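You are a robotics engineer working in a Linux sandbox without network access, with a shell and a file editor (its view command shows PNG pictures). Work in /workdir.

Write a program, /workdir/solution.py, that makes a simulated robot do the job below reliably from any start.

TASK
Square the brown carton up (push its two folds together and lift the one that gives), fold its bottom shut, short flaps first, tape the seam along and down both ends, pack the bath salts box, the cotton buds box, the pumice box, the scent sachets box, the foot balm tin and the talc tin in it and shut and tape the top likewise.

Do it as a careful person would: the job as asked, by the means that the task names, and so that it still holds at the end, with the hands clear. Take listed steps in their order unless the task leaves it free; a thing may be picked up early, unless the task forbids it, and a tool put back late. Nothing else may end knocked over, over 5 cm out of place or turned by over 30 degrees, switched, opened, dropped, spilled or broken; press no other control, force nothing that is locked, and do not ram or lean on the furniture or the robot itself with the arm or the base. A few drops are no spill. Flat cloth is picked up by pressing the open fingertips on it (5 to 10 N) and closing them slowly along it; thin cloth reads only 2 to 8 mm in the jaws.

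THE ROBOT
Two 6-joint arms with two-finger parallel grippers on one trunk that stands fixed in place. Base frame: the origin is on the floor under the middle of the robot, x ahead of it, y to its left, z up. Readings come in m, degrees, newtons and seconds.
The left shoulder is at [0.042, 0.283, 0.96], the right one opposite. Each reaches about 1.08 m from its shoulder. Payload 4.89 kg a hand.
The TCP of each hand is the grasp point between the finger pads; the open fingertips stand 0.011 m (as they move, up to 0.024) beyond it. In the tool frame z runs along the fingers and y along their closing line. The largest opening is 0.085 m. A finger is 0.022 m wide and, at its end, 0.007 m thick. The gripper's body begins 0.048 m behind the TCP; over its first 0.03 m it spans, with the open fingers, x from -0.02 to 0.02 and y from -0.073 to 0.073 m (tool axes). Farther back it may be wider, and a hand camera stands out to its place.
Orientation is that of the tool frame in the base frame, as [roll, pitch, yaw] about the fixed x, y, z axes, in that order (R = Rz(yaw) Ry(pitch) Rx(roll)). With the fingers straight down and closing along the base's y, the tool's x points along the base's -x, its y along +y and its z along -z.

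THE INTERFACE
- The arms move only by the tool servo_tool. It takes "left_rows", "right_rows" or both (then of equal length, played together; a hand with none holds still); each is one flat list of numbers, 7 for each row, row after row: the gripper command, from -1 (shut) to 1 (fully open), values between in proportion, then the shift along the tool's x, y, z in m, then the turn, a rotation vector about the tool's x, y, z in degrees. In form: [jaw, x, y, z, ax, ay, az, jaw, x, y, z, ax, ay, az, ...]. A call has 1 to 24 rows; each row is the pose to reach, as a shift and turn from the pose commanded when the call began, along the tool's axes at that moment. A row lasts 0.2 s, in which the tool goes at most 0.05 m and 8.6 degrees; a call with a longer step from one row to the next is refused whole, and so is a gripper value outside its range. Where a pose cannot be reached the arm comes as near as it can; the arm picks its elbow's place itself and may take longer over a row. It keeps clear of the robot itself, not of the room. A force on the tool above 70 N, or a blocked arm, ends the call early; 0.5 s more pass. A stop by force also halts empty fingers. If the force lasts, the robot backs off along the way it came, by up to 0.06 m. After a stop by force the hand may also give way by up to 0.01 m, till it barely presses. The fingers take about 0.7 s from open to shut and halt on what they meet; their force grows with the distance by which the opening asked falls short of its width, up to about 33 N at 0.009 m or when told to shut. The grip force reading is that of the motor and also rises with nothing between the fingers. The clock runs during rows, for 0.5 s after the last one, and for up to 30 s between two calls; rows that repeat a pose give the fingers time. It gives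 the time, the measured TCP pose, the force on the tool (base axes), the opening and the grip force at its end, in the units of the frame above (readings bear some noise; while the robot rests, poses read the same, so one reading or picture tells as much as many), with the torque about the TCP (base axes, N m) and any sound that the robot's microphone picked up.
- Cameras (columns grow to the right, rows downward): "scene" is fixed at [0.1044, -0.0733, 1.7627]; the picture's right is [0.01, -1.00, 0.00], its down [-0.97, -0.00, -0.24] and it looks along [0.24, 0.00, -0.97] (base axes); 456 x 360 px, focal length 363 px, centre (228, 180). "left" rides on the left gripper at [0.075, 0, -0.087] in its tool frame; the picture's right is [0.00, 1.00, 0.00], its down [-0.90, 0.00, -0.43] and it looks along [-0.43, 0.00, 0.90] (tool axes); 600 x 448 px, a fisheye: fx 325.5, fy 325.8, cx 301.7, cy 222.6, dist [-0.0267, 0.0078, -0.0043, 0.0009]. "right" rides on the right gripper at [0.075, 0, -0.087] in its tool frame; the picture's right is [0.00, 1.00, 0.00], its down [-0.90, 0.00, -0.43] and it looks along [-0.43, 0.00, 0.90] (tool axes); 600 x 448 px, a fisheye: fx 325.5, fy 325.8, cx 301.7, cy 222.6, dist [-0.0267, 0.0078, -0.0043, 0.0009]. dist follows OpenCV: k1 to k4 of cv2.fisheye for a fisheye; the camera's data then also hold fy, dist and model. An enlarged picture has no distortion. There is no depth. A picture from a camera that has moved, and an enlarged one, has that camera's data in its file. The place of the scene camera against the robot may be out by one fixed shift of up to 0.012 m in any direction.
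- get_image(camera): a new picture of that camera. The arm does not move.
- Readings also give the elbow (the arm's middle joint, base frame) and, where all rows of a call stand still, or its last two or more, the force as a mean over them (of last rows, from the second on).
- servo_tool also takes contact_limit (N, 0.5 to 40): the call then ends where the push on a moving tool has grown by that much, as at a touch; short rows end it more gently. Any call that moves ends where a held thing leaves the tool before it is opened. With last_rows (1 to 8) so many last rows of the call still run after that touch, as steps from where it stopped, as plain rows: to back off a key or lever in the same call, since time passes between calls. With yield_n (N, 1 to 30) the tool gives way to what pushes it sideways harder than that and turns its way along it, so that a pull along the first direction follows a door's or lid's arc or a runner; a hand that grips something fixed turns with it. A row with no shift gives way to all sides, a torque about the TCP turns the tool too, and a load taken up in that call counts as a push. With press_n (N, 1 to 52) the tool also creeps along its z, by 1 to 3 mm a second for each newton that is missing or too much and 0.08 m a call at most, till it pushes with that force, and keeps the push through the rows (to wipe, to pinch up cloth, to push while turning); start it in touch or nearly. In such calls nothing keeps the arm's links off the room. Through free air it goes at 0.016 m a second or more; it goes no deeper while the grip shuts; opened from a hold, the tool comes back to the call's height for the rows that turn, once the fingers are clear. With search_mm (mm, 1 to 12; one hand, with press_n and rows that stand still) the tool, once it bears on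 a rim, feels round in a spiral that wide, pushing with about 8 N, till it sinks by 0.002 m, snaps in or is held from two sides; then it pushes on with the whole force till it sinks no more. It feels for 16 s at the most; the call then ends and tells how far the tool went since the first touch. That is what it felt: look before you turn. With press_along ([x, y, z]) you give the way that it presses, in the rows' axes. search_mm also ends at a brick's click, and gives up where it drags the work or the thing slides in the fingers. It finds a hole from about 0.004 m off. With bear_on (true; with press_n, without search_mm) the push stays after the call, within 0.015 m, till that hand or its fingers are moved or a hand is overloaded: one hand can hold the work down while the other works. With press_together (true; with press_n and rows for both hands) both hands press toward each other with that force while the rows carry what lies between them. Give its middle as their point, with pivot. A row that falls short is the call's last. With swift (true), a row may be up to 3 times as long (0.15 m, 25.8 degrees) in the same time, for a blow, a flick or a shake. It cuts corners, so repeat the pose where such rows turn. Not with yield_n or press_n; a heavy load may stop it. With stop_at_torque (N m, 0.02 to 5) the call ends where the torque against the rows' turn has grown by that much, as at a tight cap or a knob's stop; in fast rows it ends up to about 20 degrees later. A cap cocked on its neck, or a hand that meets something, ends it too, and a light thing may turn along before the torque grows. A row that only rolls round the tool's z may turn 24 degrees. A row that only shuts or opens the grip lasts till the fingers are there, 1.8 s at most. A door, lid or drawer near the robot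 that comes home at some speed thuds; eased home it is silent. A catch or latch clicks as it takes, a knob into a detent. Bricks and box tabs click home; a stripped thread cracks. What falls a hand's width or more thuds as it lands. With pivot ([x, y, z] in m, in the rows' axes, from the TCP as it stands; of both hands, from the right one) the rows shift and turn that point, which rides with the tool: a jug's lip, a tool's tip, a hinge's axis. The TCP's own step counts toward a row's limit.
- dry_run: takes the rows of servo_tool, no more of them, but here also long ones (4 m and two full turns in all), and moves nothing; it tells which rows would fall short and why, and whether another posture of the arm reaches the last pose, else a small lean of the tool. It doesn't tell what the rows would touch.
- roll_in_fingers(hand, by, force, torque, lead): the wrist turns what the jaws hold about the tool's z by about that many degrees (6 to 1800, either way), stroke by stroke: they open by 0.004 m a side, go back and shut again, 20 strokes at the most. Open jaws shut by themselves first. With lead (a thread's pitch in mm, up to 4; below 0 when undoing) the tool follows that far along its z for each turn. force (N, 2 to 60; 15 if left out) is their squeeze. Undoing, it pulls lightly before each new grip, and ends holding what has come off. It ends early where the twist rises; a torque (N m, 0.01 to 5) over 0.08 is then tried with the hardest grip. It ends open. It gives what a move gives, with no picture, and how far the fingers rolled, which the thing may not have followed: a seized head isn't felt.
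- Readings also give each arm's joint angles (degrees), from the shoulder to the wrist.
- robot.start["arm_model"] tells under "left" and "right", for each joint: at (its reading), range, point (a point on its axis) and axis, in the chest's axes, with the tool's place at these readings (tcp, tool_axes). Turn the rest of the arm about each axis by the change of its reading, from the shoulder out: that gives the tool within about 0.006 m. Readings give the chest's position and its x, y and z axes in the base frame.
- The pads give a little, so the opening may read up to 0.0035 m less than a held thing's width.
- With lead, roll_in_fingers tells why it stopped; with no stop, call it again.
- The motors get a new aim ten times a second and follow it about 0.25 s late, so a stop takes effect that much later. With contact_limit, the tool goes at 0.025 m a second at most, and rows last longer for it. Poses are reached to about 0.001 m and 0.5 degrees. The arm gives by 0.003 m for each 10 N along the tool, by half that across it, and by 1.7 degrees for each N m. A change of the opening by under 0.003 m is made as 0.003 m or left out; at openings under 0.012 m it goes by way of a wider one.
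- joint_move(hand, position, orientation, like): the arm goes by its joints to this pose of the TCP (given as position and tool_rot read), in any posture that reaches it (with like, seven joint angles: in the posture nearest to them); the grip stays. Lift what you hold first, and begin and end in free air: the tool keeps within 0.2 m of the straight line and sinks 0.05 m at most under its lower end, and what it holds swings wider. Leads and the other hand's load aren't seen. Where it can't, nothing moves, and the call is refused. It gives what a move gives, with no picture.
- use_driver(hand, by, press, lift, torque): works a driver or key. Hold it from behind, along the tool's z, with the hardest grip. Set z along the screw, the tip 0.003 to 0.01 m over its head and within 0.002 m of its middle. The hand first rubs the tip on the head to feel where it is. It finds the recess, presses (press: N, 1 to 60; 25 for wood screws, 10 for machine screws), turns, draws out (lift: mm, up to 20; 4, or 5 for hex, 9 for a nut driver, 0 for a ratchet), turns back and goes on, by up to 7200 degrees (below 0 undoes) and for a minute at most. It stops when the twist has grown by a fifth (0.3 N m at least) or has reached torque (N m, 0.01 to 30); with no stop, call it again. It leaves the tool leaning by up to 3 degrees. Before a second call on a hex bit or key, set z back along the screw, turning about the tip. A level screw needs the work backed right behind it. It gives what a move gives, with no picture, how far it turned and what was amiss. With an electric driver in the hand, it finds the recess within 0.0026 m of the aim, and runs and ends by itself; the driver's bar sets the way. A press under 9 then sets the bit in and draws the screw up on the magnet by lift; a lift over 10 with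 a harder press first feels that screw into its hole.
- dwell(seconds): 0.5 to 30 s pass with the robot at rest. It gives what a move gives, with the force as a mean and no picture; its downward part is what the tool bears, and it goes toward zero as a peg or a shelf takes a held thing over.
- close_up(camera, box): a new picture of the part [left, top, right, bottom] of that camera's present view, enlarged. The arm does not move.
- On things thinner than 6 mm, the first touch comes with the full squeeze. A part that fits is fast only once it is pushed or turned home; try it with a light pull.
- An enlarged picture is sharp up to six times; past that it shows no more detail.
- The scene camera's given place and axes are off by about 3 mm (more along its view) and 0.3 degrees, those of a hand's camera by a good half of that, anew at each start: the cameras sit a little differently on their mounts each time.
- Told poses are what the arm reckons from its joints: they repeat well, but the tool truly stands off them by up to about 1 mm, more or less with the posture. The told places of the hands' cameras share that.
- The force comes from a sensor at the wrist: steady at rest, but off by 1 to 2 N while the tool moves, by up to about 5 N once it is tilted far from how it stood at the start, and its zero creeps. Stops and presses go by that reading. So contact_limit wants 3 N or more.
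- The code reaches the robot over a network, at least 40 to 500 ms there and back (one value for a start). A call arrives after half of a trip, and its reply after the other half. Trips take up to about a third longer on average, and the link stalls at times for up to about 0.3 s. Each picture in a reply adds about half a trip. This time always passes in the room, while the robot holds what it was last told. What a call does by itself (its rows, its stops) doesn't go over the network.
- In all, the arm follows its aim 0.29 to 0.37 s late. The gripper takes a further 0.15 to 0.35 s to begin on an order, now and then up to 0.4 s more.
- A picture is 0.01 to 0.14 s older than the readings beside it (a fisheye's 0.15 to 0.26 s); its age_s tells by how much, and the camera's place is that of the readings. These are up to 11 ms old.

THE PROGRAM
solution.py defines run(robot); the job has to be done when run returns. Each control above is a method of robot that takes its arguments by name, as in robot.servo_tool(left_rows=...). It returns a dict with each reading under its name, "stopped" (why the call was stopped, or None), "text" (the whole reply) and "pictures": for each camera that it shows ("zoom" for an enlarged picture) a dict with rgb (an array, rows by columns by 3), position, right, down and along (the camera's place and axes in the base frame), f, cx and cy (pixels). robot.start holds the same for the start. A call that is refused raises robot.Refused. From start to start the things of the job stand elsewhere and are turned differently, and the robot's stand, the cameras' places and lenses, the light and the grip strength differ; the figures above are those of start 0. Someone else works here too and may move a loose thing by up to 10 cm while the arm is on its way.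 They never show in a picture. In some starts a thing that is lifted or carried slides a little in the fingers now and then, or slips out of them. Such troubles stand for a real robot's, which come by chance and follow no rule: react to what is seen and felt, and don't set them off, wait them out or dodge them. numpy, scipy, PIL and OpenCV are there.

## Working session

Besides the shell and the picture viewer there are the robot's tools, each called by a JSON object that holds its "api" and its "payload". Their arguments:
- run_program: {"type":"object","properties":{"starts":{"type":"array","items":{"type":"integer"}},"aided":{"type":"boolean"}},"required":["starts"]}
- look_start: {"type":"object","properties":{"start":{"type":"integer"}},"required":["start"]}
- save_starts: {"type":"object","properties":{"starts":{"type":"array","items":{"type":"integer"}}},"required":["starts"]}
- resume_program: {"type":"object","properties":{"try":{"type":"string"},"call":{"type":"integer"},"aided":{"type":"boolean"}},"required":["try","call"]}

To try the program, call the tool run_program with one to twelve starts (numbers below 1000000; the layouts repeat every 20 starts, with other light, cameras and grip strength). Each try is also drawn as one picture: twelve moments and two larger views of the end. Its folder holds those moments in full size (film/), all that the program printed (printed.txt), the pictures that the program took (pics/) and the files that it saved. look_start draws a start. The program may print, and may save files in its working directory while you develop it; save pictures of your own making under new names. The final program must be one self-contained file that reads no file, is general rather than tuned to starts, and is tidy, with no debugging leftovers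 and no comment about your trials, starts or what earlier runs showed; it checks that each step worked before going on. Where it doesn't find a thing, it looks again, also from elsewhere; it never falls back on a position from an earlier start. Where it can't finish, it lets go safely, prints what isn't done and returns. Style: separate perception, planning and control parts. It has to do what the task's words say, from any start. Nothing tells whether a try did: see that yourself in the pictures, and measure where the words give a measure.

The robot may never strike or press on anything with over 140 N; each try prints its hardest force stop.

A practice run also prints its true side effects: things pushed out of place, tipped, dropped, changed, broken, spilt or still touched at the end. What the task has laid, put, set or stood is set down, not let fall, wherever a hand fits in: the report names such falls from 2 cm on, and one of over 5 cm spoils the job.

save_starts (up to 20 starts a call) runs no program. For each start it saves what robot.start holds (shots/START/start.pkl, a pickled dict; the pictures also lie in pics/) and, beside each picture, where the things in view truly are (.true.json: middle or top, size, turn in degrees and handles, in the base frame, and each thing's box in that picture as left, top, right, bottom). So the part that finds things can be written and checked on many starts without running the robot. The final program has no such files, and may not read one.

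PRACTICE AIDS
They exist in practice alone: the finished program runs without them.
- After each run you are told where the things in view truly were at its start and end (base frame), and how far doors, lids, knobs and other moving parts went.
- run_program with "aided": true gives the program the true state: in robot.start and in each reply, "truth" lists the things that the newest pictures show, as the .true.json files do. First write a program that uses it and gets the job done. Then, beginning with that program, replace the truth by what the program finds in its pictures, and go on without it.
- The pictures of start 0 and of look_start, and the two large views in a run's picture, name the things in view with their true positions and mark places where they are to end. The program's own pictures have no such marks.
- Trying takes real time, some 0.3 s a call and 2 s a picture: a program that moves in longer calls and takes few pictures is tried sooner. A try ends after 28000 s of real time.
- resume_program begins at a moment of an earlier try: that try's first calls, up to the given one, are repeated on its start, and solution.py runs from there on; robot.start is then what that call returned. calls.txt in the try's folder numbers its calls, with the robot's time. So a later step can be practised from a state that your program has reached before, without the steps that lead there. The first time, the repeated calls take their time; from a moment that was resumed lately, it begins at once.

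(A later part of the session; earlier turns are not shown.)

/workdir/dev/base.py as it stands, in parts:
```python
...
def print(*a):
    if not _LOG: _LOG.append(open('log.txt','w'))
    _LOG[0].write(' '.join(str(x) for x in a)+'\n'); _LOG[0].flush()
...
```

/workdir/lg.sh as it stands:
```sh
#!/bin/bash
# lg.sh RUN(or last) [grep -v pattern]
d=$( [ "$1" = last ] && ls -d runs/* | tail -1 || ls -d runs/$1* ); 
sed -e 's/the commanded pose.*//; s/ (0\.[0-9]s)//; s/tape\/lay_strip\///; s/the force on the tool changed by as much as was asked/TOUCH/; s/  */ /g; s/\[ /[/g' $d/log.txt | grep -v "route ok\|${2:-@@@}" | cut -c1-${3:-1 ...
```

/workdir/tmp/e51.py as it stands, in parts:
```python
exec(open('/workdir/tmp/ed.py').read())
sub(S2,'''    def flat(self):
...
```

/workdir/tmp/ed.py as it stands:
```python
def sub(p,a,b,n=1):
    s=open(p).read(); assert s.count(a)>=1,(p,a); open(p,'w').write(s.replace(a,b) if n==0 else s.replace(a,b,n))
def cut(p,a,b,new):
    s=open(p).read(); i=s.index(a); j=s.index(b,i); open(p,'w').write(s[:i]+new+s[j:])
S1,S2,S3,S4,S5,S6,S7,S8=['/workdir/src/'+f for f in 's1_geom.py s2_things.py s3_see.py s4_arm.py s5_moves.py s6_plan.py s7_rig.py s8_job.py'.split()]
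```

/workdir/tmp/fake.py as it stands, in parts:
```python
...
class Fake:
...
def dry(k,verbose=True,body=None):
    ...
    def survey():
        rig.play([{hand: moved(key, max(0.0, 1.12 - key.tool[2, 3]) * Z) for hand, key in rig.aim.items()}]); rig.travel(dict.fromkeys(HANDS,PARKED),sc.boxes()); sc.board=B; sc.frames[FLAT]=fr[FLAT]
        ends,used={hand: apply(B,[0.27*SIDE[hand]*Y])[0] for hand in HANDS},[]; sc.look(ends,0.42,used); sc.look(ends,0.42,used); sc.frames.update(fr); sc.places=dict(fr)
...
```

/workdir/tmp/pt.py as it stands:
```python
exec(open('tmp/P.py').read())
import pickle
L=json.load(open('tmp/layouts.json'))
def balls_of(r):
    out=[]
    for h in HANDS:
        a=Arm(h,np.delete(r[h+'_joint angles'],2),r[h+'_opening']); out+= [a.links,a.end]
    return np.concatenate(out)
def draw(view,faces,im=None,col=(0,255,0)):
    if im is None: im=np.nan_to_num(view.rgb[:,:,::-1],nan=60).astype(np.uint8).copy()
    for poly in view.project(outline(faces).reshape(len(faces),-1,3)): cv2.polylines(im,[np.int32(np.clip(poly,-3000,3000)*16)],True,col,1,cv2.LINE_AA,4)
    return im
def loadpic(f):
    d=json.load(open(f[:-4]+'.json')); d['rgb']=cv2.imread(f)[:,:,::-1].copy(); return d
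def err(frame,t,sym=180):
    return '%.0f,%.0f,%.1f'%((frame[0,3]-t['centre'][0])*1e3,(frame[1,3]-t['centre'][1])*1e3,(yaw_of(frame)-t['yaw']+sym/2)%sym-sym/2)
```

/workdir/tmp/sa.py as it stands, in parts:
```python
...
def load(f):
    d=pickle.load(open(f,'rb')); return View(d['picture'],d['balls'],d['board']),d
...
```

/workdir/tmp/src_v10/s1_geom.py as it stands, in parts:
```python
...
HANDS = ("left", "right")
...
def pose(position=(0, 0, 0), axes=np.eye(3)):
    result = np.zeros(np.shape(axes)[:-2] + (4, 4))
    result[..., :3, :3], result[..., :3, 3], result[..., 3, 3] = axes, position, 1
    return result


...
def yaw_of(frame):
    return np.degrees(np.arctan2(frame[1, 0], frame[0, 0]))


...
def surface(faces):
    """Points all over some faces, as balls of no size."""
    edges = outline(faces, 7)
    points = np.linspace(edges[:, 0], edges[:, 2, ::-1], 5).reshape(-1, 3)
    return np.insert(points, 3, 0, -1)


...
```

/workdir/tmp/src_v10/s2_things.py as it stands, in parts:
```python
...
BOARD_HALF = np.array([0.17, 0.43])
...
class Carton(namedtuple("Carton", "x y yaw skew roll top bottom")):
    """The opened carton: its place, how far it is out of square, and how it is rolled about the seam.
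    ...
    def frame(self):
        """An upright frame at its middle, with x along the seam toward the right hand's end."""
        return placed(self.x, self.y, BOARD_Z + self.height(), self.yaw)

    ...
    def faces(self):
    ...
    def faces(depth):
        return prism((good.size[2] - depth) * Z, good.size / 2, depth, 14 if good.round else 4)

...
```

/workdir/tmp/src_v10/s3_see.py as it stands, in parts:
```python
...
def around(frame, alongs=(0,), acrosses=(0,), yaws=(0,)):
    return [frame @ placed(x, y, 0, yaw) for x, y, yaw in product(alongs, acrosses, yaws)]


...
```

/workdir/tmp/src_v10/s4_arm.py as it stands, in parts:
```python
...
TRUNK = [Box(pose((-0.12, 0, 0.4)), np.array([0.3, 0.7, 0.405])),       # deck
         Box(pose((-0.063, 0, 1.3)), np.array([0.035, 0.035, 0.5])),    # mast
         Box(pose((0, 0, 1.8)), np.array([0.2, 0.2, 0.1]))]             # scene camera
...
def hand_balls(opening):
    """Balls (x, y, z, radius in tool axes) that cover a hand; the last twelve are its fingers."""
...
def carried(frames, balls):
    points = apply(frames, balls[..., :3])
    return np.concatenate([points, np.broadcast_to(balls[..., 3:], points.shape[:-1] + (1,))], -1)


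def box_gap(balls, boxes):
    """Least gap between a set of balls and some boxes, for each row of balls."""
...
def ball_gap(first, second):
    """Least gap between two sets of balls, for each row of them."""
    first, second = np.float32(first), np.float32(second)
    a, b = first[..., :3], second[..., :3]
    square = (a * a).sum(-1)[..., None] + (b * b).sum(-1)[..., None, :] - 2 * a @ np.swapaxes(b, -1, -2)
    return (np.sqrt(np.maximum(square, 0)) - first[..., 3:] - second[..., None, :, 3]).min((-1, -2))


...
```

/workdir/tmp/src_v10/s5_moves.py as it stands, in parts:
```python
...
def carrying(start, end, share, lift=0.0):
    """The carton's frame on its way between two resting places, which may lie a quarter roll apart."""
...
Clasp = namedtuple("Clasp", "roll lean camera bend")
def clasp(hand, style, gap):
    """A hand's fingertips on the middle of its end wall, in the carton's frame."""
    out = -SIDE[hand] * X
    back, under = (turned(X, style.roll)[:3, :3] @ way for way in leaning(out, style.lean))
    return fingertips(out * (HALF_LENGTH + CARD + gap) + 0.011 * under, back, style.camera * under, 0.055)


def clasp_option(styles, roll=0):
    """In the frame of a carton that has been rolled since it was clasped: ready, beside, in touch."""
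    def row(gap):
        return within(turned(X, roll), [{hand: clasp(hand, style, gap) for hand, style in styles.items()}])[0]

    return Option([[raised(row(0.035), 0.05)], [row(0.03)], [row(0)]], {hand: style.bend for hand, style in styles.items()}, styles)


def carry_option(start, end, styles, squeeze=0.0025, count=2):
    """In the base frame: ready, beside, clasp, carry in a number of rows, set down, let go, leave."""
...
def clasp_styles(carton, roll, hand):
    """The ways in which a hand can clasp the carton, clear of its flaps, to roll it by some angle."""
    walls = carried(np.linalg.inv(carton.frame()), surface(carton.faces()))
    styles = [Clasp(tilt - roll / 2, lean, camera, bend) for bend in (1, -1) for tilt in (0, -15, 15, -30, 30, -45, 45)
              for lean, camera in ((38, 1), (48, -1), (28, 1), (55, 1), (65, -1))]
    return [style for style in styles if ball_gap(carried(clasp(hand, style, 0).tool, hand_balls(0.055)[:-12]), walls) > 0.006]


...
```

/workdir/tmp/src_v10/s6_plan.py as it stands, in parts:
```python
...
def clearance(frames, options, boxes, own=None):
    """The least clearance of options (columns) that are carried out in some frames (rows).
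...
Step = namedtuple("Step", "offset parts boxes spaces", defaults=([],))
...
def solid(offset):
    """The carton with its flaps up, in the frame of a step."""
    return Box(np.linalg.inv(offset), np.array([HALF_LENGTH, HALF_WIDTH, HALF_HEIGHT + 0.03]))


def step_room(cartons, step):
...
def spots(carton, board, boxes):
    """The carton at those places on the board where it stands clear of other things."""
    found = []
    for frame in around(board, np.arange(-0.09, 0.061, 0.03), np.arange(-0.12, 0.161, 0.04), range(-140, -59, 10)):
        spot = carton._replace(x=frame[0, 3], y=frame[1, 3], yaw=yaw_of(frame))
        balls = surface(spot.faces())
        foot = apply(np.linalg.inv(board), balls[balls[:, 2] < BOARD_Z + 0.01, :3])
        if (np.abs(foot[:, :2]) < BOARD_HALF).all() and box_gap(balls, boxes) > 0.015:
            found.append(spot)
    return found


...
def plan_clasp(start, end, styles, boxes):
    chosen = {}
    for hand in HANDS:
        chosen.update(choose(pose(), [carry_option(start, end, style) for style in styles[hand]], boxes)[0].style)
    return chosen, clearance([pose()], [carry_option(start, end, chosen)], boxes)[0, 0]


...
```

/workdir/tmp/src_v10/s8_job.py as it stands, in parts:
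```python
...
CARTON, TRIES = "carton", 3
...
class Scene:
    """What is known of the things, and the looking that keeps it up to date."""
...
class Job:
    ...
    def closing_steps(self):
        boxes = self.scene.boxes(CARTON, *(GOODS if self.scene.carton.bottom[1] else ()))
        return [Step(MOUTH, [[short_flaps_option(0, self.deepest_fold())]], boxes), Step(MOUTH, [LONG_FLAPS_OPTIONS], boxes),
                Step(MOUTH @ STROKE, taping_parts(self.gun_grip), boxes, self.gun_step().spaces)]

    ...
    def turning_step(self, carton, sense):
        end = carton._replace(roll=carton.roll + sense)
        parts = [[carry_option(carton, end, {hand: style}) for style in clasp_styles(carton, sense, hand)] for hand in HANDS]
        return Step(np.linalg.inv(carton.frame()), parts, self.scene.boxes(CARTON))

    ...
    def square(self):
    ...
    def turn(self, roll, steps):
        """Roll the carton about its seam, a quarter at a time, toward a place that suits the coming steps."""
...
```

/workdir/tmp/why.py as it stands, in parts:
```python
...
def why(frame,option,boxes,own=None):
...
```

```bash
cd /workdir && cat > tmp/t87.py <<'E'
import pickle,sys,glob,numpy as np,time
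exec(open('tmp/why.py').read())
np.set_printoptions(precision=3,suppress=True,linewidth=200)
board,frames,c,_,g,packed,_=pickle.load(open('runs/055_start87/state2.pkl','rb'))
carton=Carton(*c)
job=Job.__new__(Job); sc=job.scene=Scene(None); sc.board,sc.frames,sc.carton,sc.places=board,frames,carton,g[3]; job.gun_grip,job.homes,job.packed=g[0],{},[]
boxes=sc.boxes(CARTON)
def dbg(start,end,steps):
    roll, styles = end.roll - start.roll, {}
    for hand in HANDS:
        options = [clasp_option({hand: style}) for style in clasp_styles(start, roll, hand)]
        styles[hand] = [option.style for option, room in zip(options, clearance([start.frame()], options, boxes)[0]) if room > 0]
        print(hand,[tuple(s[hand]) for s in styles[hand]])
    places = spots(end, board, boxes)
    arrival = step_room(places, Step(pose(), [[clasp_option(style, roll) for style in each] for each in styles.values()], boxes))
    print(len(places),'arrival',(arrival>0).sum())
    R=[step_room(places,s) for s in steps]; print([(r>0).sum() for r in R],[((r>0)&(arrival>0)).sum() for r in R])
    walls=carried(np.linalg.inv(start.frame()), surface(start.faces()))
    ok=np.flatnonzero((arrival>0)&(R[0]>0)); ok=ok[np.argsort(-np.minimum(arrival,R[0])[ok])]
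    for i in ok[:14]:
        way = np.array([carrying(start, places[i], share) for share in (0.25, 0.5, 0.75)])
        ch,room=plan_clasp(start,places[i],styles,boxes); b=np.linalg.inv(board)@places[i].frame()
        print(b[:2,3],round(yaw_of(b)),'arr %.3f'%arrival[i],np.array([r[i] for r in R]),'way %.3f'%box_gap(carried(way, walls), boxes).min(),np.int32(list(ch.values())).tolist(),'%.3f'%room,why(pose(),carry_option(start,places[i],ch),boxes))
dbg(carton,carton._replace(roll=-180),job.closing_steps())
dbg(carton,carton,[job.turning_step(carton,-90)])
E
python3 tmp/t87.py
```

```text
left [(45.0, 28, 1, 1), (30.0, 38, 1, 1), (30.0, 28, 1, 1), (60.0, 48, -1, 1), (60.0, 28, 1, 1), (15.0, 28, 1, 1)]
right [(45.0, 48, -1, 1), (30.0, 55, 1, 1), (15.0, 38, 1, 1), (15.0, 48, -1, 1), (15.0, 55, 1, 1), (0.0, 48, -1, 1), (0.0, 55, 1, 1), (45.0, 48, -1, -1), (45.0, 55, 1, -1), (45.0, 65, -1, -1), (30.0, 55, 1, -1), (30.0, 65, -1, -1), (60.0, 65, -1, -1), (15.0, 38, 1, -1), (15.0, 48, -1, -1), (15.0, 55, 1, -1), (15.0, 65, -1, -1), (75.0, 55, 1, -1), (0.0, 48, -1, -1), (0.0, 55, 1, -1), (0.0, 65, -1, -1)]
238 arrival 0
[np.int64(22), np.int64(95), np.int64(2)] [np.int64(0), np.int64(0), np.int64(0)]
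left [(15.0, 28, 1, 1), (30.0, 38, 1, 1), (30.0, 28, 1, 1), (45.0, 28, 1, 1)]
right [(0.0, 48, -1, 1), (0.0, 55, 1, 1), (-15.0, 38, 1, 1), (-15.0, 48, -1, 1), (-15.0, 55, 1, 1), (15.0, 38, 1, 1), (15.0, 48, -1, 1), (15.0, 55, 1, 1), (-30.0, 55, 1, 1), (30.0, 55, 1, 1), (-45.0, 55, 1, 1), (45.0, 48, -1, 1), (0.0, 48, -1, -1), (0.0, 55, 1, -1), (0.0, 65, -1, -1), (-15.0, 38, 1, -1), (-15.0, 48, -1, -1), (-15.0, 65, -1, -1), (15.0, 38, 1, -1), (15.0, 48, -1, -1), (15.0, 55, 1, -1), (15.0, 65, -1, -1), (-30.0, 65, -1, -1), (30.0, 55, 1, -1), (30.0, 65, -1, -1), (-45.0, 48, -1, -1), (-45.0, 55, 1, -1), (-45.0, 65, -1, -1), (45.0, 48, -1, -1), (45.0, 55, 1, -1), (45.0, 65, -1, -1)]
32 arrival 28
[np.int64(0)] [np.int64(0)]
```

```bash
cd /workdir && cat > tmp/t87b.py <<'E'
exec(open('tmp/t87.py').read().split("dbg(carton,carton._replace")[0])
walls = carried(np.linalg.inv(carton.frame()), surface(carton.faces()))
for roll in (45,60,75,90,105):
  for lean,cam in ((38,1),(42,1),(46,1),(55,1),(48,-1),(56,-1),(65,-1)):
    out=[]
    for bend in (1,-1):
        st=Clasp(roll,lean,cam,bend); o=clasp_option({'right':st})
        end=carton._replace(roll=-180); pl=spots(end,board,boxes) if 'pl' not in globals() else pl
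        arr=step_room(pl,Step(pose(),[[clasp_option({'right':st},-90)]],boxes))
        out+=['%.3f'%clearance([carton.frame()],[o],boxes)[0,0],why(carton.frame(),o,boxes)[:18],int((arr>0).sum())]
    print(roll,lean,cam,'flap %.4f'%ball_gap(carried(clasp('right', st, 0).tool, hand_balls(0.055)[:-12]), walls),out)
E
python3 tmp/t87b.py
```

```text
45 38 1 flap 0.0009 ['0.025', 'ok', 198, '0.025', 'ok', 117]
45 42 1 flap 0.0031 ['0.025', 'ok', 188, '0.025', 'ok', 127]
45 46 1 flap 0.0060 ['0.022', 'ok', 188, '0.025', 'ok', 132]
45 55 1 flap 0.0076 ['-0.008', 'r:box9@1 -8, r:lev', 183, '0.019', 'r:box8@1 19', 153]
45 48 -1 flap 0.0061 ['0.016', 'r:box10@2 16', 160, '0.025', 'ok', 152]
45 56 -1 flap 0.0079 ['-0.012', 'r:box9@1 -12, r:le', 166, '0.025', 'ok', 160]
45 65 -1 flap 0.0125 ['-0.044', 'r:box9@1 -44, r:le', 171, '0.025', 'ok', 174]
60 38 1 flap 0.0002 ['-0.001', 'r:box10@2 -6', 230, '0.025', 'ok', 116]
60 42 1 flap -0.0011 ['-0.006', 'r:box10@2 -14, r:l', 220, '0.025', 'ok', 127]
60 46 1 flap -0.0009 ['-0.015', 'r:box10@2 -21, r:l', 213, '0.025', 'ok', 135]
60 55 1 flap 0.0039 ['-0.035', 'r:box9@1 -35, r:le', 201, '0.019', 'r:box8@1 19', 140]
60 48 -1 flap -0.0096 ['-0.020', 'r:box10@2 -25, r:l', 172, '0.025', 'ok', 173]
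60 56 -1 flap 0.0047 ['-0.037', 'r:box9@1 -37, r:le', 163, '0.023', 'ok', 180]
60 65 -1 flap 0.0116 ['-0.017', 'r:box9@1 -58, r:le', 169, '0.019', 'r:level@1 19, r:bo', 185]
75 38 1 flap -0.0018 ['-0.012', 'r:box10@2 -63, r:l', 237, '0.019', 'r:level@1 19', 115]
75 42 1 flap -0.0005 ['-0.013', 'r:box10@2 -58, r:l', 235, '0.018', 'r:level@2 18', 129]
75 46 1 flap 0.0021 ['-0.011', 'r:box10@2 -54, r:l', 230, '0.016', 'r:level@2 16', 137]
75 55 1 flap 0.0093 ['-0.022', 'r:level@1 -52, r:b', 217, '0.009', 'r:box10@1 9, r:lev', 141]
75 48 -1 flap 0.0012 ['-0.015', 'r:box10@2 -45, r:l', 182, '0.016', 'r:level@2 16, r:bo', 185]
75 56 -1 flap 0.0099 ['-0.024', 'r:level@1 -53, r:b', 163, '0.009', 'r:box10@1 9, r:lev', 195]
75 65 -1 flap 0.0098 ['-0.037', 'r:level@1 -64, r:b', 144, '-0.001', 'r:box10@2 -1, r:le', 189]
90 38 1 flap 0.0090 ['-0.064', 'r:level@2 -90, r:b', 238, '-0.000', 'r:level@1 -0, r:bo', 115]
90 42 1 flap 0.0104 ['-0.049', 'r:level@1 -90, r:b', 238, '-0.000', 'r:level@1 -0, r:bo', 133]
90 46 1 flap 0.0093 ['-0.046', 'r:level@2 -90, r:b', 236, '-0.006', 'r:box10@1 -6, r:le', 142]
90 55 1 flap 0.0090 ['-0.040', 'r:level@1 -90, r:b', 228, '-0.018', 'r:box10@1 -18, r:l', 156]
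90 48 -1 flap 0.0090 ['-0.040', 'r:level@2 -90, r:b', 190, '-0.011', 'r:box10@1 -11, r:l', 194]
90 56 -1 flap 0.0092 ['-0.045', 'r:level@1 -90, r:b', 175, '-0.018', 'r:box10@1 -18, r:l', 205]
90 65 -1 flap 0.0121 ['-0.054', 'r:level@1 -90, r:b', 148, '-0.018', 'r:box10@2 -25, r:l', 200]
105 38 1 flap 0.0039 ['-0.087', 'r:level@1 -137, r:', 238, '-0.041', 'r:level@1 -41, r:b', 128]
105 42 1 flap 0.0062 ['-0.085', 'r:level@1 -135, r:', 238, '-0.038', 'r:level@1 -38, r:b', 146]
105 46 1 flap 0.0088 ['-0.083', 'r:level@1 -133, r:', 238, '-0.035', 'r:level@1 -35, r:b', 157]
105 55 1 flap 0.0151 ['-0.075', 'r:level@1 -125, r:', 232, '-0.046', 'r:box10@1 -46, r:l', 171]
105 48 -1 flap 0.0101 ['-0.081', 'r:level@1 -131, r:', 199, '-0.033', 'r:level@1 -33, r:b', 200]
105 56 -1 flap 0.0159 ['-0.074', 'r:level@1 -124, r:', 190, '-0.045', 'r:box10@1 -45, r:l', 213]
105 65 -1 flap 0.0175 ['-0.066', 'r:level@1 -116, r:', 169, '-0.041', 'r:box10@2 -43, r:l', 207]
```

```bash
cd /workdir && cat > tmp/t87c.py <<'E'
exec(open('tmp/t87.py').read().split("dbg(carton,carton._replace")[0])
walls = carried(np.linalg.inv(carton.frame()), surface(carton.faces()))
end=carton._replace(roll=-180); pl=spots(end,board,boxes); steps=job.closing_steps(); R=np.array([step_room(pl,s) for s in steps])
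for hand in HANDS:
    for st in clasp_styles(carton,-90,hand):
        r=clearance([carton.frame()],[clasp_option({hand:st})],boxes)[0,0]
        if r>-0.012:
            arr=step_room(pl,Step(pose(),[[clasp_option({hand:st},-90)]],boxes))
            print(hand,tuple(st),'%.3f'%r,why(carton.frame(),clasp_option({hand:st}),boxes)[:20],(arr>0).sum(),((arr>0)&(R[0]>0)).sum(),((arr>0)&(R>0).all(0)).sum())
E
python3 tmp/t87c.py
```

```text
left (45.0, 38, 1, 1) -0.004 l:j6=-174@0 -4, l:bo 0 0 0
left (45.0, 28, 1, 1) 0.022 ok 0 0 0
left (30.0, 38, 1, 1) 0.016 l:j6=-164@0 16 0 0 0
left (30.0, 28, 1, 1) 0.025 ok 0 0 0
left (60.0, 38, 1, 1) -0.008 l:j6=176@2 -8, l:box 1 1 0
left (60.0, 48, -1, 1) 0.000 l:j3=12@0 0, l:box2@ 2 2 0
left (60.0, 28, 1, 1) 0.012 l:j6=-166@0 12 1 1 0
left (15.0, 28, 1, 1) 0.010 l:j3=17@0 10 0 0 0
right (45.0, 48, -1, 1) 0.016 r:box10@2 16 160 9 0
right (45.0, 55, 1, 1) -0.008 r:box9@1 -8, r:level 183 10 1
right (30.0, 55, 1, 1) 0.016 r:box9@1 16 161 8 1
right (15.0, 38, 1, 1) 0.025 ok 58 4 1
right (15.0, 48, -1, 1) 0.025 ok 20 5 1
right (15.0, 55, 1, 1) 0.019 r:box8@1 19 12 2 1
right (0.0, 48, -1, 1) 0.017 r:j6=163@2 17 0 0 0
right (0.0, 55, 1, 1) 0.019 r:box8@1 19 0 0 0
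right (0.0, 65, -1, 1) -0.004 r:box9@1 -4, r:j6=16 0 0 0
right (45.0, 48, -1, -1) 0.025 ok 152 2 1
right (45.0, 55, 1, -1) 0.019 r:box8@1 19 153 2 1
right (45.0, 65, -1, -1) 0.025 ok 174 5 1
right (30.0, 55, 1, -1) 0.018 r:box8@1 18 148 2 1
right (30.0, 65, -1, -1) 0.025 ok 169 4 1
right (60.0, 65, -1, -1) 0.019 r:level@1 19, r:box1 185 5 1
right (15.0, 38, 1, -1) 0.025 ok 106 1 0
right (15.0, 48, -1, -1) 0.025 ok 132 2 1
right (15.0, 55, 1, -1) 0.019 r:box8@1 19 146 2 1
right (15.0, 65, -1, -1) 0.025 ok 165 4 1
right (75.0, 55, 1, -1) 0.009 r:box10@1 9, r:level 141 4 0
right (75.0, 65, -1, -1) -0.001 r:box10@2 -1, r:leve 189 6 1
right (0.0, 48, -1, -1) 0.025 ok 132 1 0
right (0.0, 55, 1, -1) 0.014 r:j6=165@2 14, r:box 148 2 1
right (0.0, 65, -1, -1) 0.025 ok 164 3 1
right (90.0, 38, 1, -1) -0.000 r:level@1 -0, r:box1 115 10 1
right (90.0, 48, -1, -1) -0.011 r:box10@1 -11, r:lev 194 17 1
```

```bash
cd /workdir && cat tmp/fake.py | cut -c1-220
```

```text
"""Kinematics-only dry run of the job's planning with perfect perception."""
exec(open('tmp/pt.py').read())
import sys,traceback
BF=json.load(open('tmp/bf.json'))
def layout(k):
    T=L[str(k)]; B=np.array(BF[str(k)]['board']); fr={FLAT:np.array(BF[str(k)]['flat'])}
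    if k in (6,10): B=placed(0.672,0.099,BOARD_Z,-45)
    fr[GUN]=placed(*T['red tape gun']['centre'],T['red tape gun']['yaw']) if 'red tape gun' in T else B@placed(0.002,0.327,0.029,-2)
    for n in GOODS: fr[n]=placed(*T[n]['centre'][:2],T[n]['foot_top_z'][0],T[n]['yaw'])
    return B,fr
class Fake:
    class Refused(Exception): pass
    def __init__(s,k):
        s.start=pickle.load(open(f'shots/{k}/start.pkl','rb')); s.t=0; s.calls=0
        s.q={h:np.delete(s.start[h+'_joint angles'],2) for h in HANDS}; s.T={h:pose(s.start[h+'_position'],Rotation.from_euler('xyz',s.start[h+'_tool_rot'],degrees=True).as_matrix()) for h in HANDS}; s.o=dict.fromkeys(HA
    def servo_tool(s,**kw):
        rows={h:np.reshape(kw[h+'_rows'],(-1,7)) for h in HANDS if h+'_rows' in kw}; s.calls+=1
        for h,R in rows.items():
            assert len(R)<=24; T0=s.T[h]
            for r in R:
                T=T0@pose(r[1:4],Rotation.from_rotvec(r[4:],degrees=True).as_matrix()); d,a=apart(s.T[h],T); assert d<0.05 and a<8.6,(d,a); assert -1<=r[0]<=1
                c=[inverse(h,T,b) for b in(1,-1)]; q=min(c,key=lambda q:np.nan_to_num(np.abs(q-s.q[h]).max(),nan=999))
                if not np.abs(q-s.q[h]).max()<40: print('   JUMP',h,s.q[h],q)
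                if np.isfinite(q).all(): s.q[h]=q
                s.T[h]=T; s.o[h]=(r[0]+1)*0.0425
        s.t+=0.2*len(R)+0.8
        r=dict(stopped=None,text='')
        for h in HANDS:
            r.update({h+'_position':s.T[h][:3,3],h+'_tool_rot':Rotation.from_matrix(s.T[h][:3,:3]).as_euler('xyz',degrees=True),h+'_joint angles':np.insert(s.q[h],2,0),h+'_opening':max(s.o[h],HANDLE_WIDTH if h=='left' el
        return r
def dry(k,verbose=True,body=None):
    B,fr=layout(k); fake=Fake(k); job=Job(fake); sc=job.scene; rig=job.rig; T0=time.time()
    def say(*a):
        if verbose: print('  %5.0f %4.0f'%(fake.t,time.time()-T0),*a,flush=True)
    rig.view=lambda *a:None
    def survey():
        rig.play([{hand: moved(key, max(0.0, 1.12 - key.tool[2, 3]) * Z) for hand, key in rig.aim.items()}]); rig.travel(dict.fromkeys(HANDS,PARKED),sc.boxes()); sc.board=B; sc.frames[FLAT]=fr[FLAT]
        ends,used={hand: apply(B,[0.27*SIDE[hand]*Y])[0] for hand in HANDS},[]; sc.look(ends,0.42,used); sc.look(ends,0.42,used); sc.frames.update(fr); sc.places=dict(fr)
    sc.survey=survey
    sc.locate=lambda n:sc.look(dict.fromkeys(HANDS if n==FLAT else ['left' if n==GUN else 'right'],sc.frames[n][:3,3]),0.4,[])
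    sc.confirm=lambda *a:True; sc.confirm_carton=sc.near=lambda *a:None
    def lc(): sc.look(dict.fromkeys(HANDS,sc.carton.frame()[:3,3]),0.42,[]); sc.doubts=[]; return []
    sc.locate_carton=lc; sc.view=lambda c:None
    job.squeeze=lambda f:15; rig.picture=lambda c:None; globals()['View']=lambda *a:None; globals()['Gauge']=lambda *a:type('G',(),{'slide':lambda s,v:pose()})(); rig.holds=lambda h:True; globals()['tape_seen']=lambda *a
    Roller.press=lambda s,places,push:s.go(places,push)
    play=rig.play
    def fplay(rows,step=ROW_SHIFT,rest=0,touch=None):
        play(rows,step,rest,touch); return touch==4
    rig.play=fplay
    rig.force=lambda h,c=[0]:np.zeros(3)
    carry=job.carry
    def fcarry(end,style):
        f=np.linalg.inv(B)@end.frame(); say('carry roll',end.roll,'to %.0f %.0f %.0f'%(f[0,3]*1e3,f[1,3]*1e3,yaw_of(f)),np.int32(list(style.values())).tolist(),'room %.0f'%(1e3*clearance([pose()],[carry_option(sc.carton,
    job.carry=fcarry
    drag=job.drag
    def fdrag(n,s): say('drag',s); drag(n,s)
    job.drag=fdrag
    po=job.pick_option
    def fpo(frame,options,*without,own=None):
        o,r=choose(frame,options,sc.boxes(*without),own); say(sys._getframe(1).f_code.co_name,'room %.0f'%(r*1e3),options.index(o) if len(options)==1 else [i for i,x in enumerate(options) if x is o],o.bends); return po(f
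    job.pick_option=fpo
    global plan_packing
    pp=plan_packing
    def fpp(name,*a):
        r=pp(name,*a); sys._getframe(2).f_code.co_name=='take_good' and say('pack',name,list(r[0].bends),'room %.0f'%(r[2]*1e3),'lean %.0f'%np.degrees(np.arcsin(-r[0].style.tool[0,2]))); return r
    plan_packing=fpp
    gc=job.get_clear
    def fgc(): say('SETBACK',traceback.format_exc().splitlines()[-1],[f.name for f in traceback.extract_tb(sys.exc_info()[2])][1:]); gc()
    job.get_clear=fgc
    if body: r=body(job); plan_packing=pp; return r
    job.run(); plan_packing=pp
    print(k,'sim %.0f s, %d calls, cpu %.0f s; gun lean %.0f'%(fake.t,fake.calls,time.time()-T0,np.degrees(np.arccos(abs(job.gun_grip[2,2])))),flush=True)
if __name__=='__main__':
    for k in sys.argv[1:]: print('start',k); dry(int(k))
```

```bash
cd /workdir && python3 - <<'E'
exec(open('tmp/ed.py').read())
sub(S6,'''    found = []
    for frame in around(board, np.arange(-0.09, 0.061, 0.03)''','''    found, overhang = [], 0.045 * bool(carton.roll % 180)       # lying, it has a wide foot
    for frame in around(board, np.arange(-0.09, 0.061, 0.03)''')
sub(S6,"if (np.abs(foot[:, :2]) < BOARD_HALF).all() and box_gap(balls, boxes) > 0.015:","if (np.abs(foot[:, :2]) < BOARD_HALF + overhang).all() and box_gap(balls, boxes + TRUNK) > 0.015:")
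E
cat tmp/pt.py | head; python3 tmp/t87.py | cut -c1-200 | tail -16
```

```text
exec(open('tmp/P.py').read())
import pickle
L=json.load(open('tmp/layouts.json'))
def balls_of(r):
    out=[]
    for h in HANDS:
        a=Arm(h,np.delete(r[h+'_joint angles'],2),r[h+'_opening']); out+= [a.links,a.end]
    return np.concatenate(out)
def draw(view,faces,im=None,col=(0,255,0)):
    if im is None: im=np.nan_to_num(view.rgb[:,:,::-1],nan=60).astype(np.uint8).copy()
left [(45.0, 28, 1, 1), (30.0, 38, 1, 1), (30.0, 28, 1, 1), (60.0, 48, -1, 1), (60.0, 28, 1, 1), (15.0, 28, 1, 1)]
right [(45.0, 48, -1, 1), (30.0, 55, 1, 1), (15.0, 38, 1, 1), (15.0, 48, -1, 1), (15.0, 55, 1, 1), (0.0, 48, -1, 1), (0.0, 55, 1, 1), (45.0, 48, -1, -1), (45.0, 55, 1, -1), (45.0, 65, -1, -1), (30.0, 
238 arrival 0
[np.int64(22), np.int64(95), np.int64(2)] [np.int64(0), np.int64(0), np.int64(0)]
left [(15.0, 28, 1, 1), (30.0, 38, 1, 1), (30.0, 28, 1, 1), (45.0, 28, 1, 1)]
right [(0.0, 48, -1, 1), (0.0, 55, 1, 1), (-15.0, 38, 1, 1), (-15.0, 48, -1, 1), (-15.0, 55, 1, 1), (15.0, 38, 1, 1), (15.0, 48, -1, 1), (15.0, 55, 1, 1), (-30.0, 55, 1, 1), (30.0, 55, 1, 1), (-45.0, 
111 arrival 76
[np.int64(3)] [np.int64(3)]
[-0.03 -0.08] -70 arr 0.025 [0.006] way 0.065 [[30, 28, 1, 1], [0, 48, -1, 1]] 0.017 r:j6=164@2 17
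[-0.03 -0.12] -70 arr 0.017 [0.005] way 0.051 [[30, 28, 1, 1], [0, 48, -1, 1]] 0.017 r:j6=164@2 17
[-0.06 -0.12] -80 arr 0.025 [0.002] way 0.058 [[30, 28, 1, 1], [0, 48, -1, 1]] 0.017 r:j6=164@2 17
```

```bash
cd /workdir && python3 - <<'E'
import pickle
s=pickle.load(open('shots/7/start.pkl','rb'))
m=s['arm_model']['left']
print(m if not isinstance(m,dict) else {k:(v if k!='joints' else [(j['at'],j['range']) for j in v]) for k,v in m.items()})
exec(open('tmp/ed.py').read())
sub(S6,"range(-140, -59, 10)):","range(-140, -39, 10)):")
E
python3 tmp/t87.py | cut -c1-200 | tail -20
```

```text
{'at': [-2.78, 14.71, 0.0, 84.1, 98.83, 90.0, -2.78], 'range': [[-170.0, 170.0], [-95.0, 112.0], [0.0, 0.0], [2.0, 164.0], [-66.0, 273.0], [-170.0, 170.0], [-175.0, 175.0]], 'point': [[0.06, 0.42, 0.0], [0.0667, 0.2822, 0.0], [0.0667, 0.2822, 0.0], [0.1681, 0.4182, 0.4111], [0.5551, 0.437, 0.351], [0.5612, 0.3102, 0.351], [0.6611, 0.315, 0.251]], 'axis': [[0.0, 0.0, -1.0], [-0.0484, 0.9988, 0.0], [0.0, 0.0, 0.0], [-0.0484, 0.9988, 0.0], [0.0484, -0.9988, 0.0], [0.9988, 0.0484, 0.0003], [-0.0003, -0.0001, 1.0]], 'slides': [False, False, False, False, False, False, False], 'tcp': [0.6612, 0.315, 0.109], 'tool_axes': [[-1.0, 0.0001, -0.0003], [0.0001, 1.0, 0.0001], [0.0003, 0.0001, -1.0]]}
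left [(45.0, 28, 1, 1), (30.0, 38, 1, 1), (30.0, 28, 1, 1), (60.0, 48, -1, 1), (60.0, 28, 1, 1), (15.0, 28, 1, 1)]
right [(45.0, 48, -1, 1), (30.0, 55, 1, 1), (15.0, 38, 1, 1), (15.0, 48, -1, 1), (15.0, 55, 1, 1), (0.0, 48, -1, 1), (0.0, 55, 1, 1), (45.0, 48, -1, -1), (45.0, 55, 1, -1), (45.0, 65, -1, -1), (30.0, 
253 arrival 0
[np.int64(30), np.int64(98), np.int64(2)] [np.int64(0), np.int64(0), np.int64(0)]
left [(15.0, 28, 1, 1), (30.0, 38, 1, 1), (30.0, 28, 1, 1), (45.0, 28, 1, 1)]
right [(0.0, 48, -1, 1), (0.0, 55, 1, 1), (-15.0, 38, 1, 1), (-15.0, 48, -1, 1), (-15.0, 55, 1, 1), (15.0, 38, 1, 1), (15.0, 48, -1, 1), (15.0, 55, 1, 1), (-30.0, 55, 1, 1), (30.0, 55, 1, 1), (-45.0, 
118 arrival 80
[np.int64(3)] [np.int64(3)]
[-0.03 -0.08] -70 arr 0.025 [0.006] way 0.065 [[30, 28, 1, 1], [0, 48, -1, 1]] 0.017 r:j6=164@2 17
[-0.03 -0.12] -70 arr 0.017 [0.005] way 0.051 [[30, 28, 1, 1], [0, 48, -1, 1]] 0.017 r:j6=164@2 17
[-0.06 -0.12] -80 arr 0.025 [0.002] way 0.058 [[30, 28, 1, 1], [0, 48, -1, 1]] 0.017 r:j6=164@2 17
```

```bash
cd /workdir && cat > tmp/t87d.py <<'E'
exec(open('tmp/t87.py').read().split("dbg(carton,carton._replace")[0])
pl=spots(carton,board,boxes); st=job.turning_step(carton,-90)
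frames=np.array([c.frame()@st.offset for c in pl])
R=[clearance(frames,o,st.boxes,solid(st.offset)) for o in st.parts]
print([(r.max(1)>0).sum() for r in R])
for i in np.argsort(-np.minimum(R[0].max(1),R[1].max(1)))[:14]:
    b=np.linalg.inv(board)@pl[i].frame()
    print(b[:2,3],round(yaw_of(b)),*['%s %.3f %s |'%(tuple(st.parts[k][R[k][i].argmax()].style[h]),R[k][i].max(),why(frames[i],st.parts[k][R[k][i].argmax()],st.boxes,solid(st.offset))[:34]) for k,h in enumerate(HANDS)])
print(sorted({tuple(np.round((np.linalg.inv(board)@p.frame())[:2,3],2).tolist()) for p in pl}))
E
python3 tmp/t87d.py
```

```text
[np.int64(14), np.int64(99)]
[-0.03 -0.08] -70 (75.0, 65, -1, 1) 0.006 l:swing@2 6, l:level@1 8, l:j3=17@ | (45.0, 48, -1, 1) 0.008 r:box8@1 8 |
[-0.03 -0.12] -70 (60.0, 65, -1, 1) 0.006 l:j3=15@8 6, l:swing@2 13, l:level | (45.0, 48, -1, 1) 0.005 r:box8@1 5 |
[-0.06 -0.12] -80 (75.0, 48, -1, 1) 0.002 l:swing@2 2, l:j3=19@8 14, l:level | (15.0, 38, 1, 1) 0.014 r:box0@7 14, r:swing@5 19 |
[-0.   -0.12] -70 (75.0, 65, -1, 1) -0.000 l:swing@2 -0, l:level@2 8 | (45.0, 48, -1, 1) 0.006 r:box8@2 6 |
[-0.03 -0.04] -70 (90.0, 65, -1, 1) -0.000 l:level@2 -0, l:swing@2 5, l:j3=18 | (45.0, 48, -1, 1) 0.010 r:box8@1 10 |
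[-0.03 -0.12] -60 (45.0, 55, 1, 1) 0.025 ok | (90.0, 55, 1, -1) -0.000 r:box8@2 -15, r:level@1 -0 |
[-0.03  0.  ] -70 (90.0, 38, 1, 1) -0.000 l:level@1 -90, l:swing@0 -0 | (45.0, 48, -1, 1) 0.011 r:box0@7 11 |
[-0.03 -0.08] -60 (60.0, 38, 1, 1) 0.025 ok | (90.0, 38, 1, -1) -0.000 r:box8@3 -22, r:j4=-62@8 -0, r:lev |
[-0.03 -0.04] -60 (60.0, 55, 1, 1) 0.009 l:j3=16@8 9, l:swing@0 13 | (75.0, 65, -1, -1) -0.001 r:box1@7 -53, r:level@2 8, r:j4=-5 |
[-0.   -0.08] -50 (45.0, 48, -1, 1) 0.025 ok | (75.0, 55, 1, 1) -0.001 r:level@2 -51, r:box5@2 -38 |
[-0.   -0.04] -60 (75.0, 55, 1, 1) -0.001 l:level@2 -15, l:swing@0 -1 | (45.0, 55, 1, 1) -0.000 r:box0@7 -36 |
[-0.   -0.08] -60 (60.0, 55, 1, 1) 0.014 l:swing@0 14 | (75.0, 65, -1, -1) -0.001 r:box1@7 -70, r:j4=-59@8 6, r:leve |
[-0.   -0.04] -50 (60.0, 38, 1, 1) 0.025 ok | (15.0, 55, 1, 1) -0.002 r:box1@7 -96, r:j3=19@5 15 |
[-0.    0.04] -50 (60.0, 65, -1, 1) 0.004 l:j3=14@8 4, l:swing@1 4, l:level@ | (45.0, 48, -1, 1) -0.002 r:box0@7 -63, r:j3=11@5 -2 |
[(-0.06, -0.12), (-0.06, -0.08), (-0.06, -0.04), (-0.06, 0.0), (-0.06, 0.04), (-0.06, 0.08), (-0.06, 0.12), (-0.03, -0.12), (-0.03, -0.08), (-0.03, -0.04), (-0.03, 0.0), (-0.03, 0.04), (-0.03, 0.08), (-0.0, -0.12), (-0.0, -0.08), (-0.0, -0.04), (-0.0, 0.0), (-0.0, 0.04), (-0.0, 0.08), (0.03, -0.08), (0.03, -0.04), (0.03, 0.0), (0.03, 0.04), (0.03, 0.08)]
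```

```bash
cd /workdir && cat > tmp/turns.py <<'E'
exec(open('tmp/fake.py').read().split("if __name__")[0])
def body(job):
    try:
        job.survey(); job.square(); job.turn(180, job.closing_steps())
        job.scene.carton=job.scene.carton._replace(skew=0)
        print('   rooms',np.round([1e3*step_room([job.scene.carton],s)[0] for s in job.closing_steps()]))
    except Setback as e: print('   FAIL',e)
for k in sys.argv[2:]:
    for sk in map(int,sys.argv[1].split(',')):
        USUAL_SKEW=sk; print('start',k,'skew',sk); dry(int(k),True,body)
E
export OMP_NUM_THREADS=1 OPENBLAS_NUM_THREADS=1; (timeout 560 python3 tmp/turns.py 20,26,32 7 2 3 9 > tmp/f1.txt 2>&1 & timeout 560 python3 tmp/turns.py 32 0 1 4 5 6 8 10 11 12 13 14 15 16 17 18 19 > tmp/f2.txt 2>&1; wait); cat tmp/f1.txt tmp/f2.txt | grep "start\|carry\|FAIL\|rooms\|Error" | sed 's/  */ /g' | tr '\n' ' ' | sed 's/start/\nstart/g' | cut -c1-230
```

```text
start 7 skew 20  85 4 carry roll -180 to -30 -120 -60 [[60, 28, 1, 1], [90, 38, 1, -1]] room 4  rooms [13. 13. -2.] 
start 7 skew 26  85 4 carry roll -180 to -30 -80 -60 [[60, 28, 1, 1], [90, 38, 1, -1]] room 1  rooms [ 25. 25. -12.] 
start 7 skew 32  85 5 carry roll -90 to -30 -120 -70 [[30, 38, 1, 1], [0, 48, -1, 1]] room 16  109 7 carry roll -180 to -30 -80 -70 [[75, 65, -1, 1], [30, 65, -1, 1]] room 4  rooms [25. 25. -1.] 
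start 2 skew 20  51 8 carry roll -180 to -90 -40 -90 [[60, 48, -1, 1], [45, 38, 1, 1]] room 12  rooms [25. 25. 23.] 
start 2 skew 26  52 7 carry roll -180 to -90 -40 -90 [[60, 48, -1, 1], [45, 48, -1, -1]] room 14  rooms [25. 25. 23.] 
start 2 skew 32  52 6 carry roll -180 to -60 -40 -80 [[45, 48, -1, 1], [45, 65, -1, -1]] room 18  rooms [25. 25. 18.] 
start 3 skew 20  81 13 carry roll 180 to 30 0 -110 [[-45, 48, -1, 1], [-45, 38, 1, 1]] room 20  rooms [25. 25. 15.] 
start 3 skew 26  81 13 carry roll 180 to 60 40 -110 [[-45, 48, -1, 1], [-45, 38, 1, 1]] room 17  rooms [7. 7. 7.] 
start 3 skew 32  81 11 carry roll 180 to 60 0 -120 [[-15, 48, -1, 1], [-45, 28, 1, 1]] room 18  rooms [-3. -3. -3.] 
start 9 skew 20  76 12 carry roll -180 to 30 40 -110 [[30, 48, -1, 1], [45, 38, 1, 1]] room 14  rooms [25. 25. 1.] 
start 9 skew 26  76 14 carry roll -180 to 60 80 -110 [[30, 48, -1, 1], [45, 48, -1, -1]] room 16  rooms [7. 7. 3.] 
start 9 skew 32  76 11 carry roll -180 to 60 80 -110 [[30, 48, -1, 1], [45, 65, -1, -1]] room 17  rooms [7. 7. 3.] 
start 0 skew 32  77 10 carry roll -180 to 0 40 -110 [[15, 48, -1, 1], [15, 38, 1, 1]] room 13  rooms [25. 25. 9.] 
start 1 skew 32  77 16 carry roll -180 to 60 80 -110 [[30, 38, 1, 1], [45, 65, -1, -1]] room 16  rooms [7. 7. 7.] 
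start 4 skew 32  79 19 carry roll -180 to -30 -80 -130 [[60, 28, 1, 1], [45, 65, -1, -1]] room 16  rooms [25. 25. 25.] 
start 5 skew 32  72 14 carry roll -180 to 30 40 -110 [[30, 48, -1, 1], [45, 65, -1, -1]] room 21  rooms [25. 25. 17.] 
start 6 skew 32  80 6 carry roll -180 to -60 -40 -80 [[45, 48, -1, 1], [30, 65, -1, -1]] room 12  rooms [25. 25. 18.] 
start 8 skew 32  73 13 carry roll -180 to 30 40 -110 [[30, 48, -1, 1], [45, 65, -1, -1]] room 17  rooms [25. 25. 14.] 
start 10 skew 32  53 6 carry roll -180 to -60 -40 -80 [[45, 48, -1, 1], [45, 65, -1, -1]] room 19  rooms [25. 25. 18.] 
start 11 skew 32  74 15 carry roll -180 to -30 40 -110 [[45, 48, -1, 1], [15, 38, 1, 1]] room 16  rooms [25. 25. 15.] 
start 12 skew 32  78 10 carry roll -180 to 0 40 -90 [[15, 48, -1, 1], [15, 48, -1, 1]] room 18  rooms [ 25. 25. -180.] 
start 13 skew 32  80 8 carry roll -180 to -30 40 -90 [[0, 28, 1, 1], [30, 55, 1, 1]] room 16  rooms [ 25. 25. -180.] 
start 14 skew 32  52 6 carry roll -180 to -90 -80 -90 [[45, 48, -1, 1], [45, 65, -1, -1]] room 18  rooms [24. 24. 24.] 
start 15 skew 32  78 13 carry roll -180 to 30 80 -110 [[15, 48, -1, 1], [15, 38, 1, 1]] room 16  rooms [25. 25. 3.] 
start 16 skew 32  79 18 carry roll -180 to -60 -80 -130 [[45, 28, 1, 1], [45, 65, -1, -1]] room 17  rooms [25. 25. 25.] 
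start 17 skew 32  76 11 carry roll -180 to -30 40 -110 [[15, 48, -1, 1], [15, 38, 1, 1]] room 22  rooms [25. 25. 10.] 
start 18 skew 32  76 12 carry roll -180 to 30 80 -110 [[15, 48, -1, 1], [15, 38, 1, 1]] room 16  rooms [25. 25. 2.] 
start 19 skew 32  77 10 carry roll -180 to 0 40 -110 [[15, 48, -1, 1], [15, 38, 1, 1]] room 11  rooms [25. 25. 9.] 
```

```bash
cd /workdir && ./lg.sh 055_start63 "near sup" | sed -n '/^149 /,/^20[0-9] /p' | cut -c1-150 | head -40; echo; ./lg.sh 055_start73 "near sup" | sed -n '/^165 /,/STEP 6/p' | cut -c1-150 | grep -v "carry l\|find_carton" | head -50
```

```text
149 384 MSG stopped in row 16 (left hand): the held thing left the tool; 
149 384 SETBACK <run_path>.Setback: stopped in row 16 (left hand): the held thing left the tool; 
150 386 empty_hands/let_go/grip l z944 e0.1 F[1.6 -0.8 -0.7] T[-0.7 0.7 -2.8] o85.0 g0
153 391 find_carton sup 0.68 merit 2.24 [518.2 244.5] yaw -108.4 skew 0.0 roll 180 [0 0] [90 90] moved [3.8 -3.9] | 
153 391 find_carton sup 0.68 merit 2.31 [518. 243.3] yaw -108.5 skew 0.0 roll 180 [0 0] [85 48] moved [3.6 -5. ] | 
153 391 search sup 0.45 merit 0.32 up 1.00 tape gun [677. -112.] -117.2 (1.0s)
163 410 search sup 0.77 merit 0.80 up 0.00 tape gun [596.1 524.4] -11.6 (2.1s)
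164 419 MSG the left wrist leant on something, up to 25 N
166 420 MSG the left wrist leant on something, up to 33 N
166 420 MSG stopped in row 2 (left hand): the arm was blocked; 
166 420 set_right/take_gun l z879 e0.0 F[-0.8 -0.5 -1.1] T[-1.9 0.3 -0.3] o55.3 g0
166 420 SETBACK <run_path>.Setback: stopped in row 2 (left hand): the arm was blocked; 
167 426 MSG the left wrist leant on something, up to 13 N
171 433 find_carton sup 0.78 merit 3.20 [516.7 250.9] yaw -108.0 skew 0.0 roll 180 [0 0] [90 90] moved [-1.5 6.5] | 
175 442 search sup 0.92 merit 1.23 up 1.00 bath salts box [447.8 -199.5] 78.5
175 442 REVIEW moved by [-4.6 -1.5] bath salts box [447.8 -199.5] 78.5
185 461 search sup 0.93 merit 1.17 up 0.00 tape gun [597.7 524.3] -11.2 (2.0s)
185 461 search sup 0.23 merit -0.11 up 1.00 bath salts box [487.1 640.7] 115.7
187 470 MSG the left wrist leant on something, up to 14 N
189 472 MSG the left wrist leant on something, up to 15 N
189 472 set_right/take_gun l z876 e1.9 F[-0.9 -0.1 -1.9] T[-3.1 0.6 0. ] o55.3 g0
190 474 set_right/take_gun l z875 e2.0 F[-0.7 0.2 -1.7] T[-3. 0.3 -0.2] o55.3 g0
191 476 set_right/take_gun/grip l z876 e1.1 F[-0.8 0.2 2.3] T[-1.8 -1.1 0.4] o22.0 g32
192 476 gauge du -0.0 dw -0.0 
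193 477 set_right/take_gun l z876 e1.1 F[-0.6 0. 2.4] T[-1.7 -1.1 0. ] o22.0 g32
194 479 set_right/take_gun l z946 e1.7 F[-0.5 -0.6 -5.7] T[-2.2 1.4 -0.8] o22.0 g32
195 479 gauge du 0.4 dw -7.4 
197 484 set_right/empty_hands/put_gun_down l z835 e0.8 F[1.1 -0.7 -4.8] T[-0.7 3.4 -2.2] o22.0 g32
198 488 set_right/empty_hands/put_gun_down l z784 e4.7 F[-1.7 -0.7 11.6] T[-2.2 3.6 0. ] o22.0 g32
199 489 MSG stopped in row 3 (left hand): TOUCH; 
199 489 set_right/empty_hands/put_gun_down/put_down l z784 e0.0 F[0.5 -0.5 -0.9] T[-0.3 3.4 0.1] o22.0 g31
200 491 empty_hands/put_gun_down/put_down/let_go/grip l z784 e0.0 F[-0.1 0.2 1.1] T[-0.2 0. 0.1] o55.6 g0

165 424 MSG stopped in row 20 (left hand): the held thing left the tool; 
165 424 SETBACK <run_path>.Setback: stopped in row 20 (left hand): the held thing left the tool; 
166 427 empty_hands/let_go/grip l z917 e0.2 F[1.3 -1.7 -0.8] T[-0.9 0.8 -1.4] o85.0 g0
175 448 search sup 0.78 merit 0.73 up 1.00 foot balm tin [349.4 -268.9] -0.3
175 448 search sup 0.92 merit 1.46 up 1.00 tape gun [448.9 362.1] -4.5 (1.0s)
179 460 search sup 0.95 merit 2.40 up 1.00 tape gun [448.6 360. ] -4.9 (1.3s)
179 460 REVIEW moved by [-1.5 4.8] foot balm tin [349.4 -268.9] -0.3
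179 460 REVIEW moved by [93.8 -82.7] tape gun [448.6 360. ] -4.9
190 484 search sup 0.94 merit 2.81 up 1.00 tape gun [446.7 359.5] -4.7 (1.3s)
190 484 search sup 0.00 merit -0.32 up 1.00 cotton buds box [252.5 381.2] 150.0
190 484 plan_carry 41 [417.9 98.4] -120 roll -180 [[0, 38, 1, 1], [0, 38, 1, 1]] (4.4s)
193 500 ight/make_gun_room/make_way/carry/come_beside l z883 e0.4 F[0.5 0.4 -0.7] T[-1.4 1.1 -0.4] o55.2 g0 r z883 e1.2 F[0.3 0.4 -0.3] T[0. -0.6 0.4]
208 524 set_right/drag l z832 e0.6 F[1. 1. 0.4] T[-1.7 1.5 0. ] o51.2 g0
209 526 MSG stopped in row 8 (left hand): TOUCH; 
209 526 set_right/drag l z822 e0.0 F[0.4 1. 1.4] T[-1.8 0.5 0.1] o51.2 g0
210 530 set_right/drag bear z822 F[-3.9 0.2 16.8] T[-1.4 2.2 -0.1]
211 533 set_right/drag l z822 e1.9 F[2.5 2. 15.5] T[-1.2 1.3 -0.2] o51.2 g4
212 536 set_right/drag/back_off l z856 e6.1 F[0.1 1.4 0.5] T[-2.3 0.4 -0.5] o56.0 g0
216 543 search sup 0.94 merit 2.95 up 1.00 tape gun [397. 336.5] -4.4 (1.7s)
220 554 set_right/take_gun l z806 e0.8 F[0.8 0.7 0.9] T[-1.2 1.1 -0.2] o55.2 g0
221 556 set_right/take_gun l z777 e0.5 F[-0.2 0.9 1. ] T[-1.3 -0.2 -0.3] o55.2 g0
222 558 set_right/take_gun/grip l z777 e0.4 F[-1.1 0.8 0.8] T[-1.1 -2. 0.9] o22.1 g39
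223 558 gauge du -0.0 dw -0.0 
224 562 set_right/take_gun l z832 e0.4 F[1.2 -0.9 -5.1] T[-1.9 3.6 -1.4] o22.1 g38
225 564 set_right/take_gun l z901 e1.0 F[1.2 -1.4 -5.5] T[-2. 3.9 -1.8] o22.1 g38
226 564 gauge du -0.4 dw 4.7 
228 568 set_right/empty_hands/put_gun_down l z834 e0.9 F[1.5 -1.7 -5. ] T[-1. 3.7 -1.9] o22.1 g39
229 572 set_right/empty_hands/put_gun_down l z780 e0.7 F[-0.3 0.7 -2.8] T[-2. 0.5 -0.1] o22.1 g39
230 573 MSG stopped in row 4 (left hand): TOUCH; 
230 573 set_right/empty_hands/put_gun_down/put_down l z777 e0.0 F[0.9 1.2 -2.6] T[-1.9 2.1 -0.3] o22.1 g39
231 576 empty_hands/put_gun_down/put_down/let_go/grip l z777 e0.1 F[-0.1 0.7 1.2] T[-1.1 -0.1 -0.2] o55.7 g0
232 577 set_right/empty_hands/put_gun_down/put_down l z848 e0.4 F[0.6 0.9 0.5] T[-1.5 0.8 -0.2] o55.7 g0
237 586 search sup 0.89 merit 2.60 up 1.00 tape gun [390.8 464.2] -1.7 (1.5s)
243 594 tape_seen [1.0, 1.0, 1.0]
243 594 === STEP 6
```

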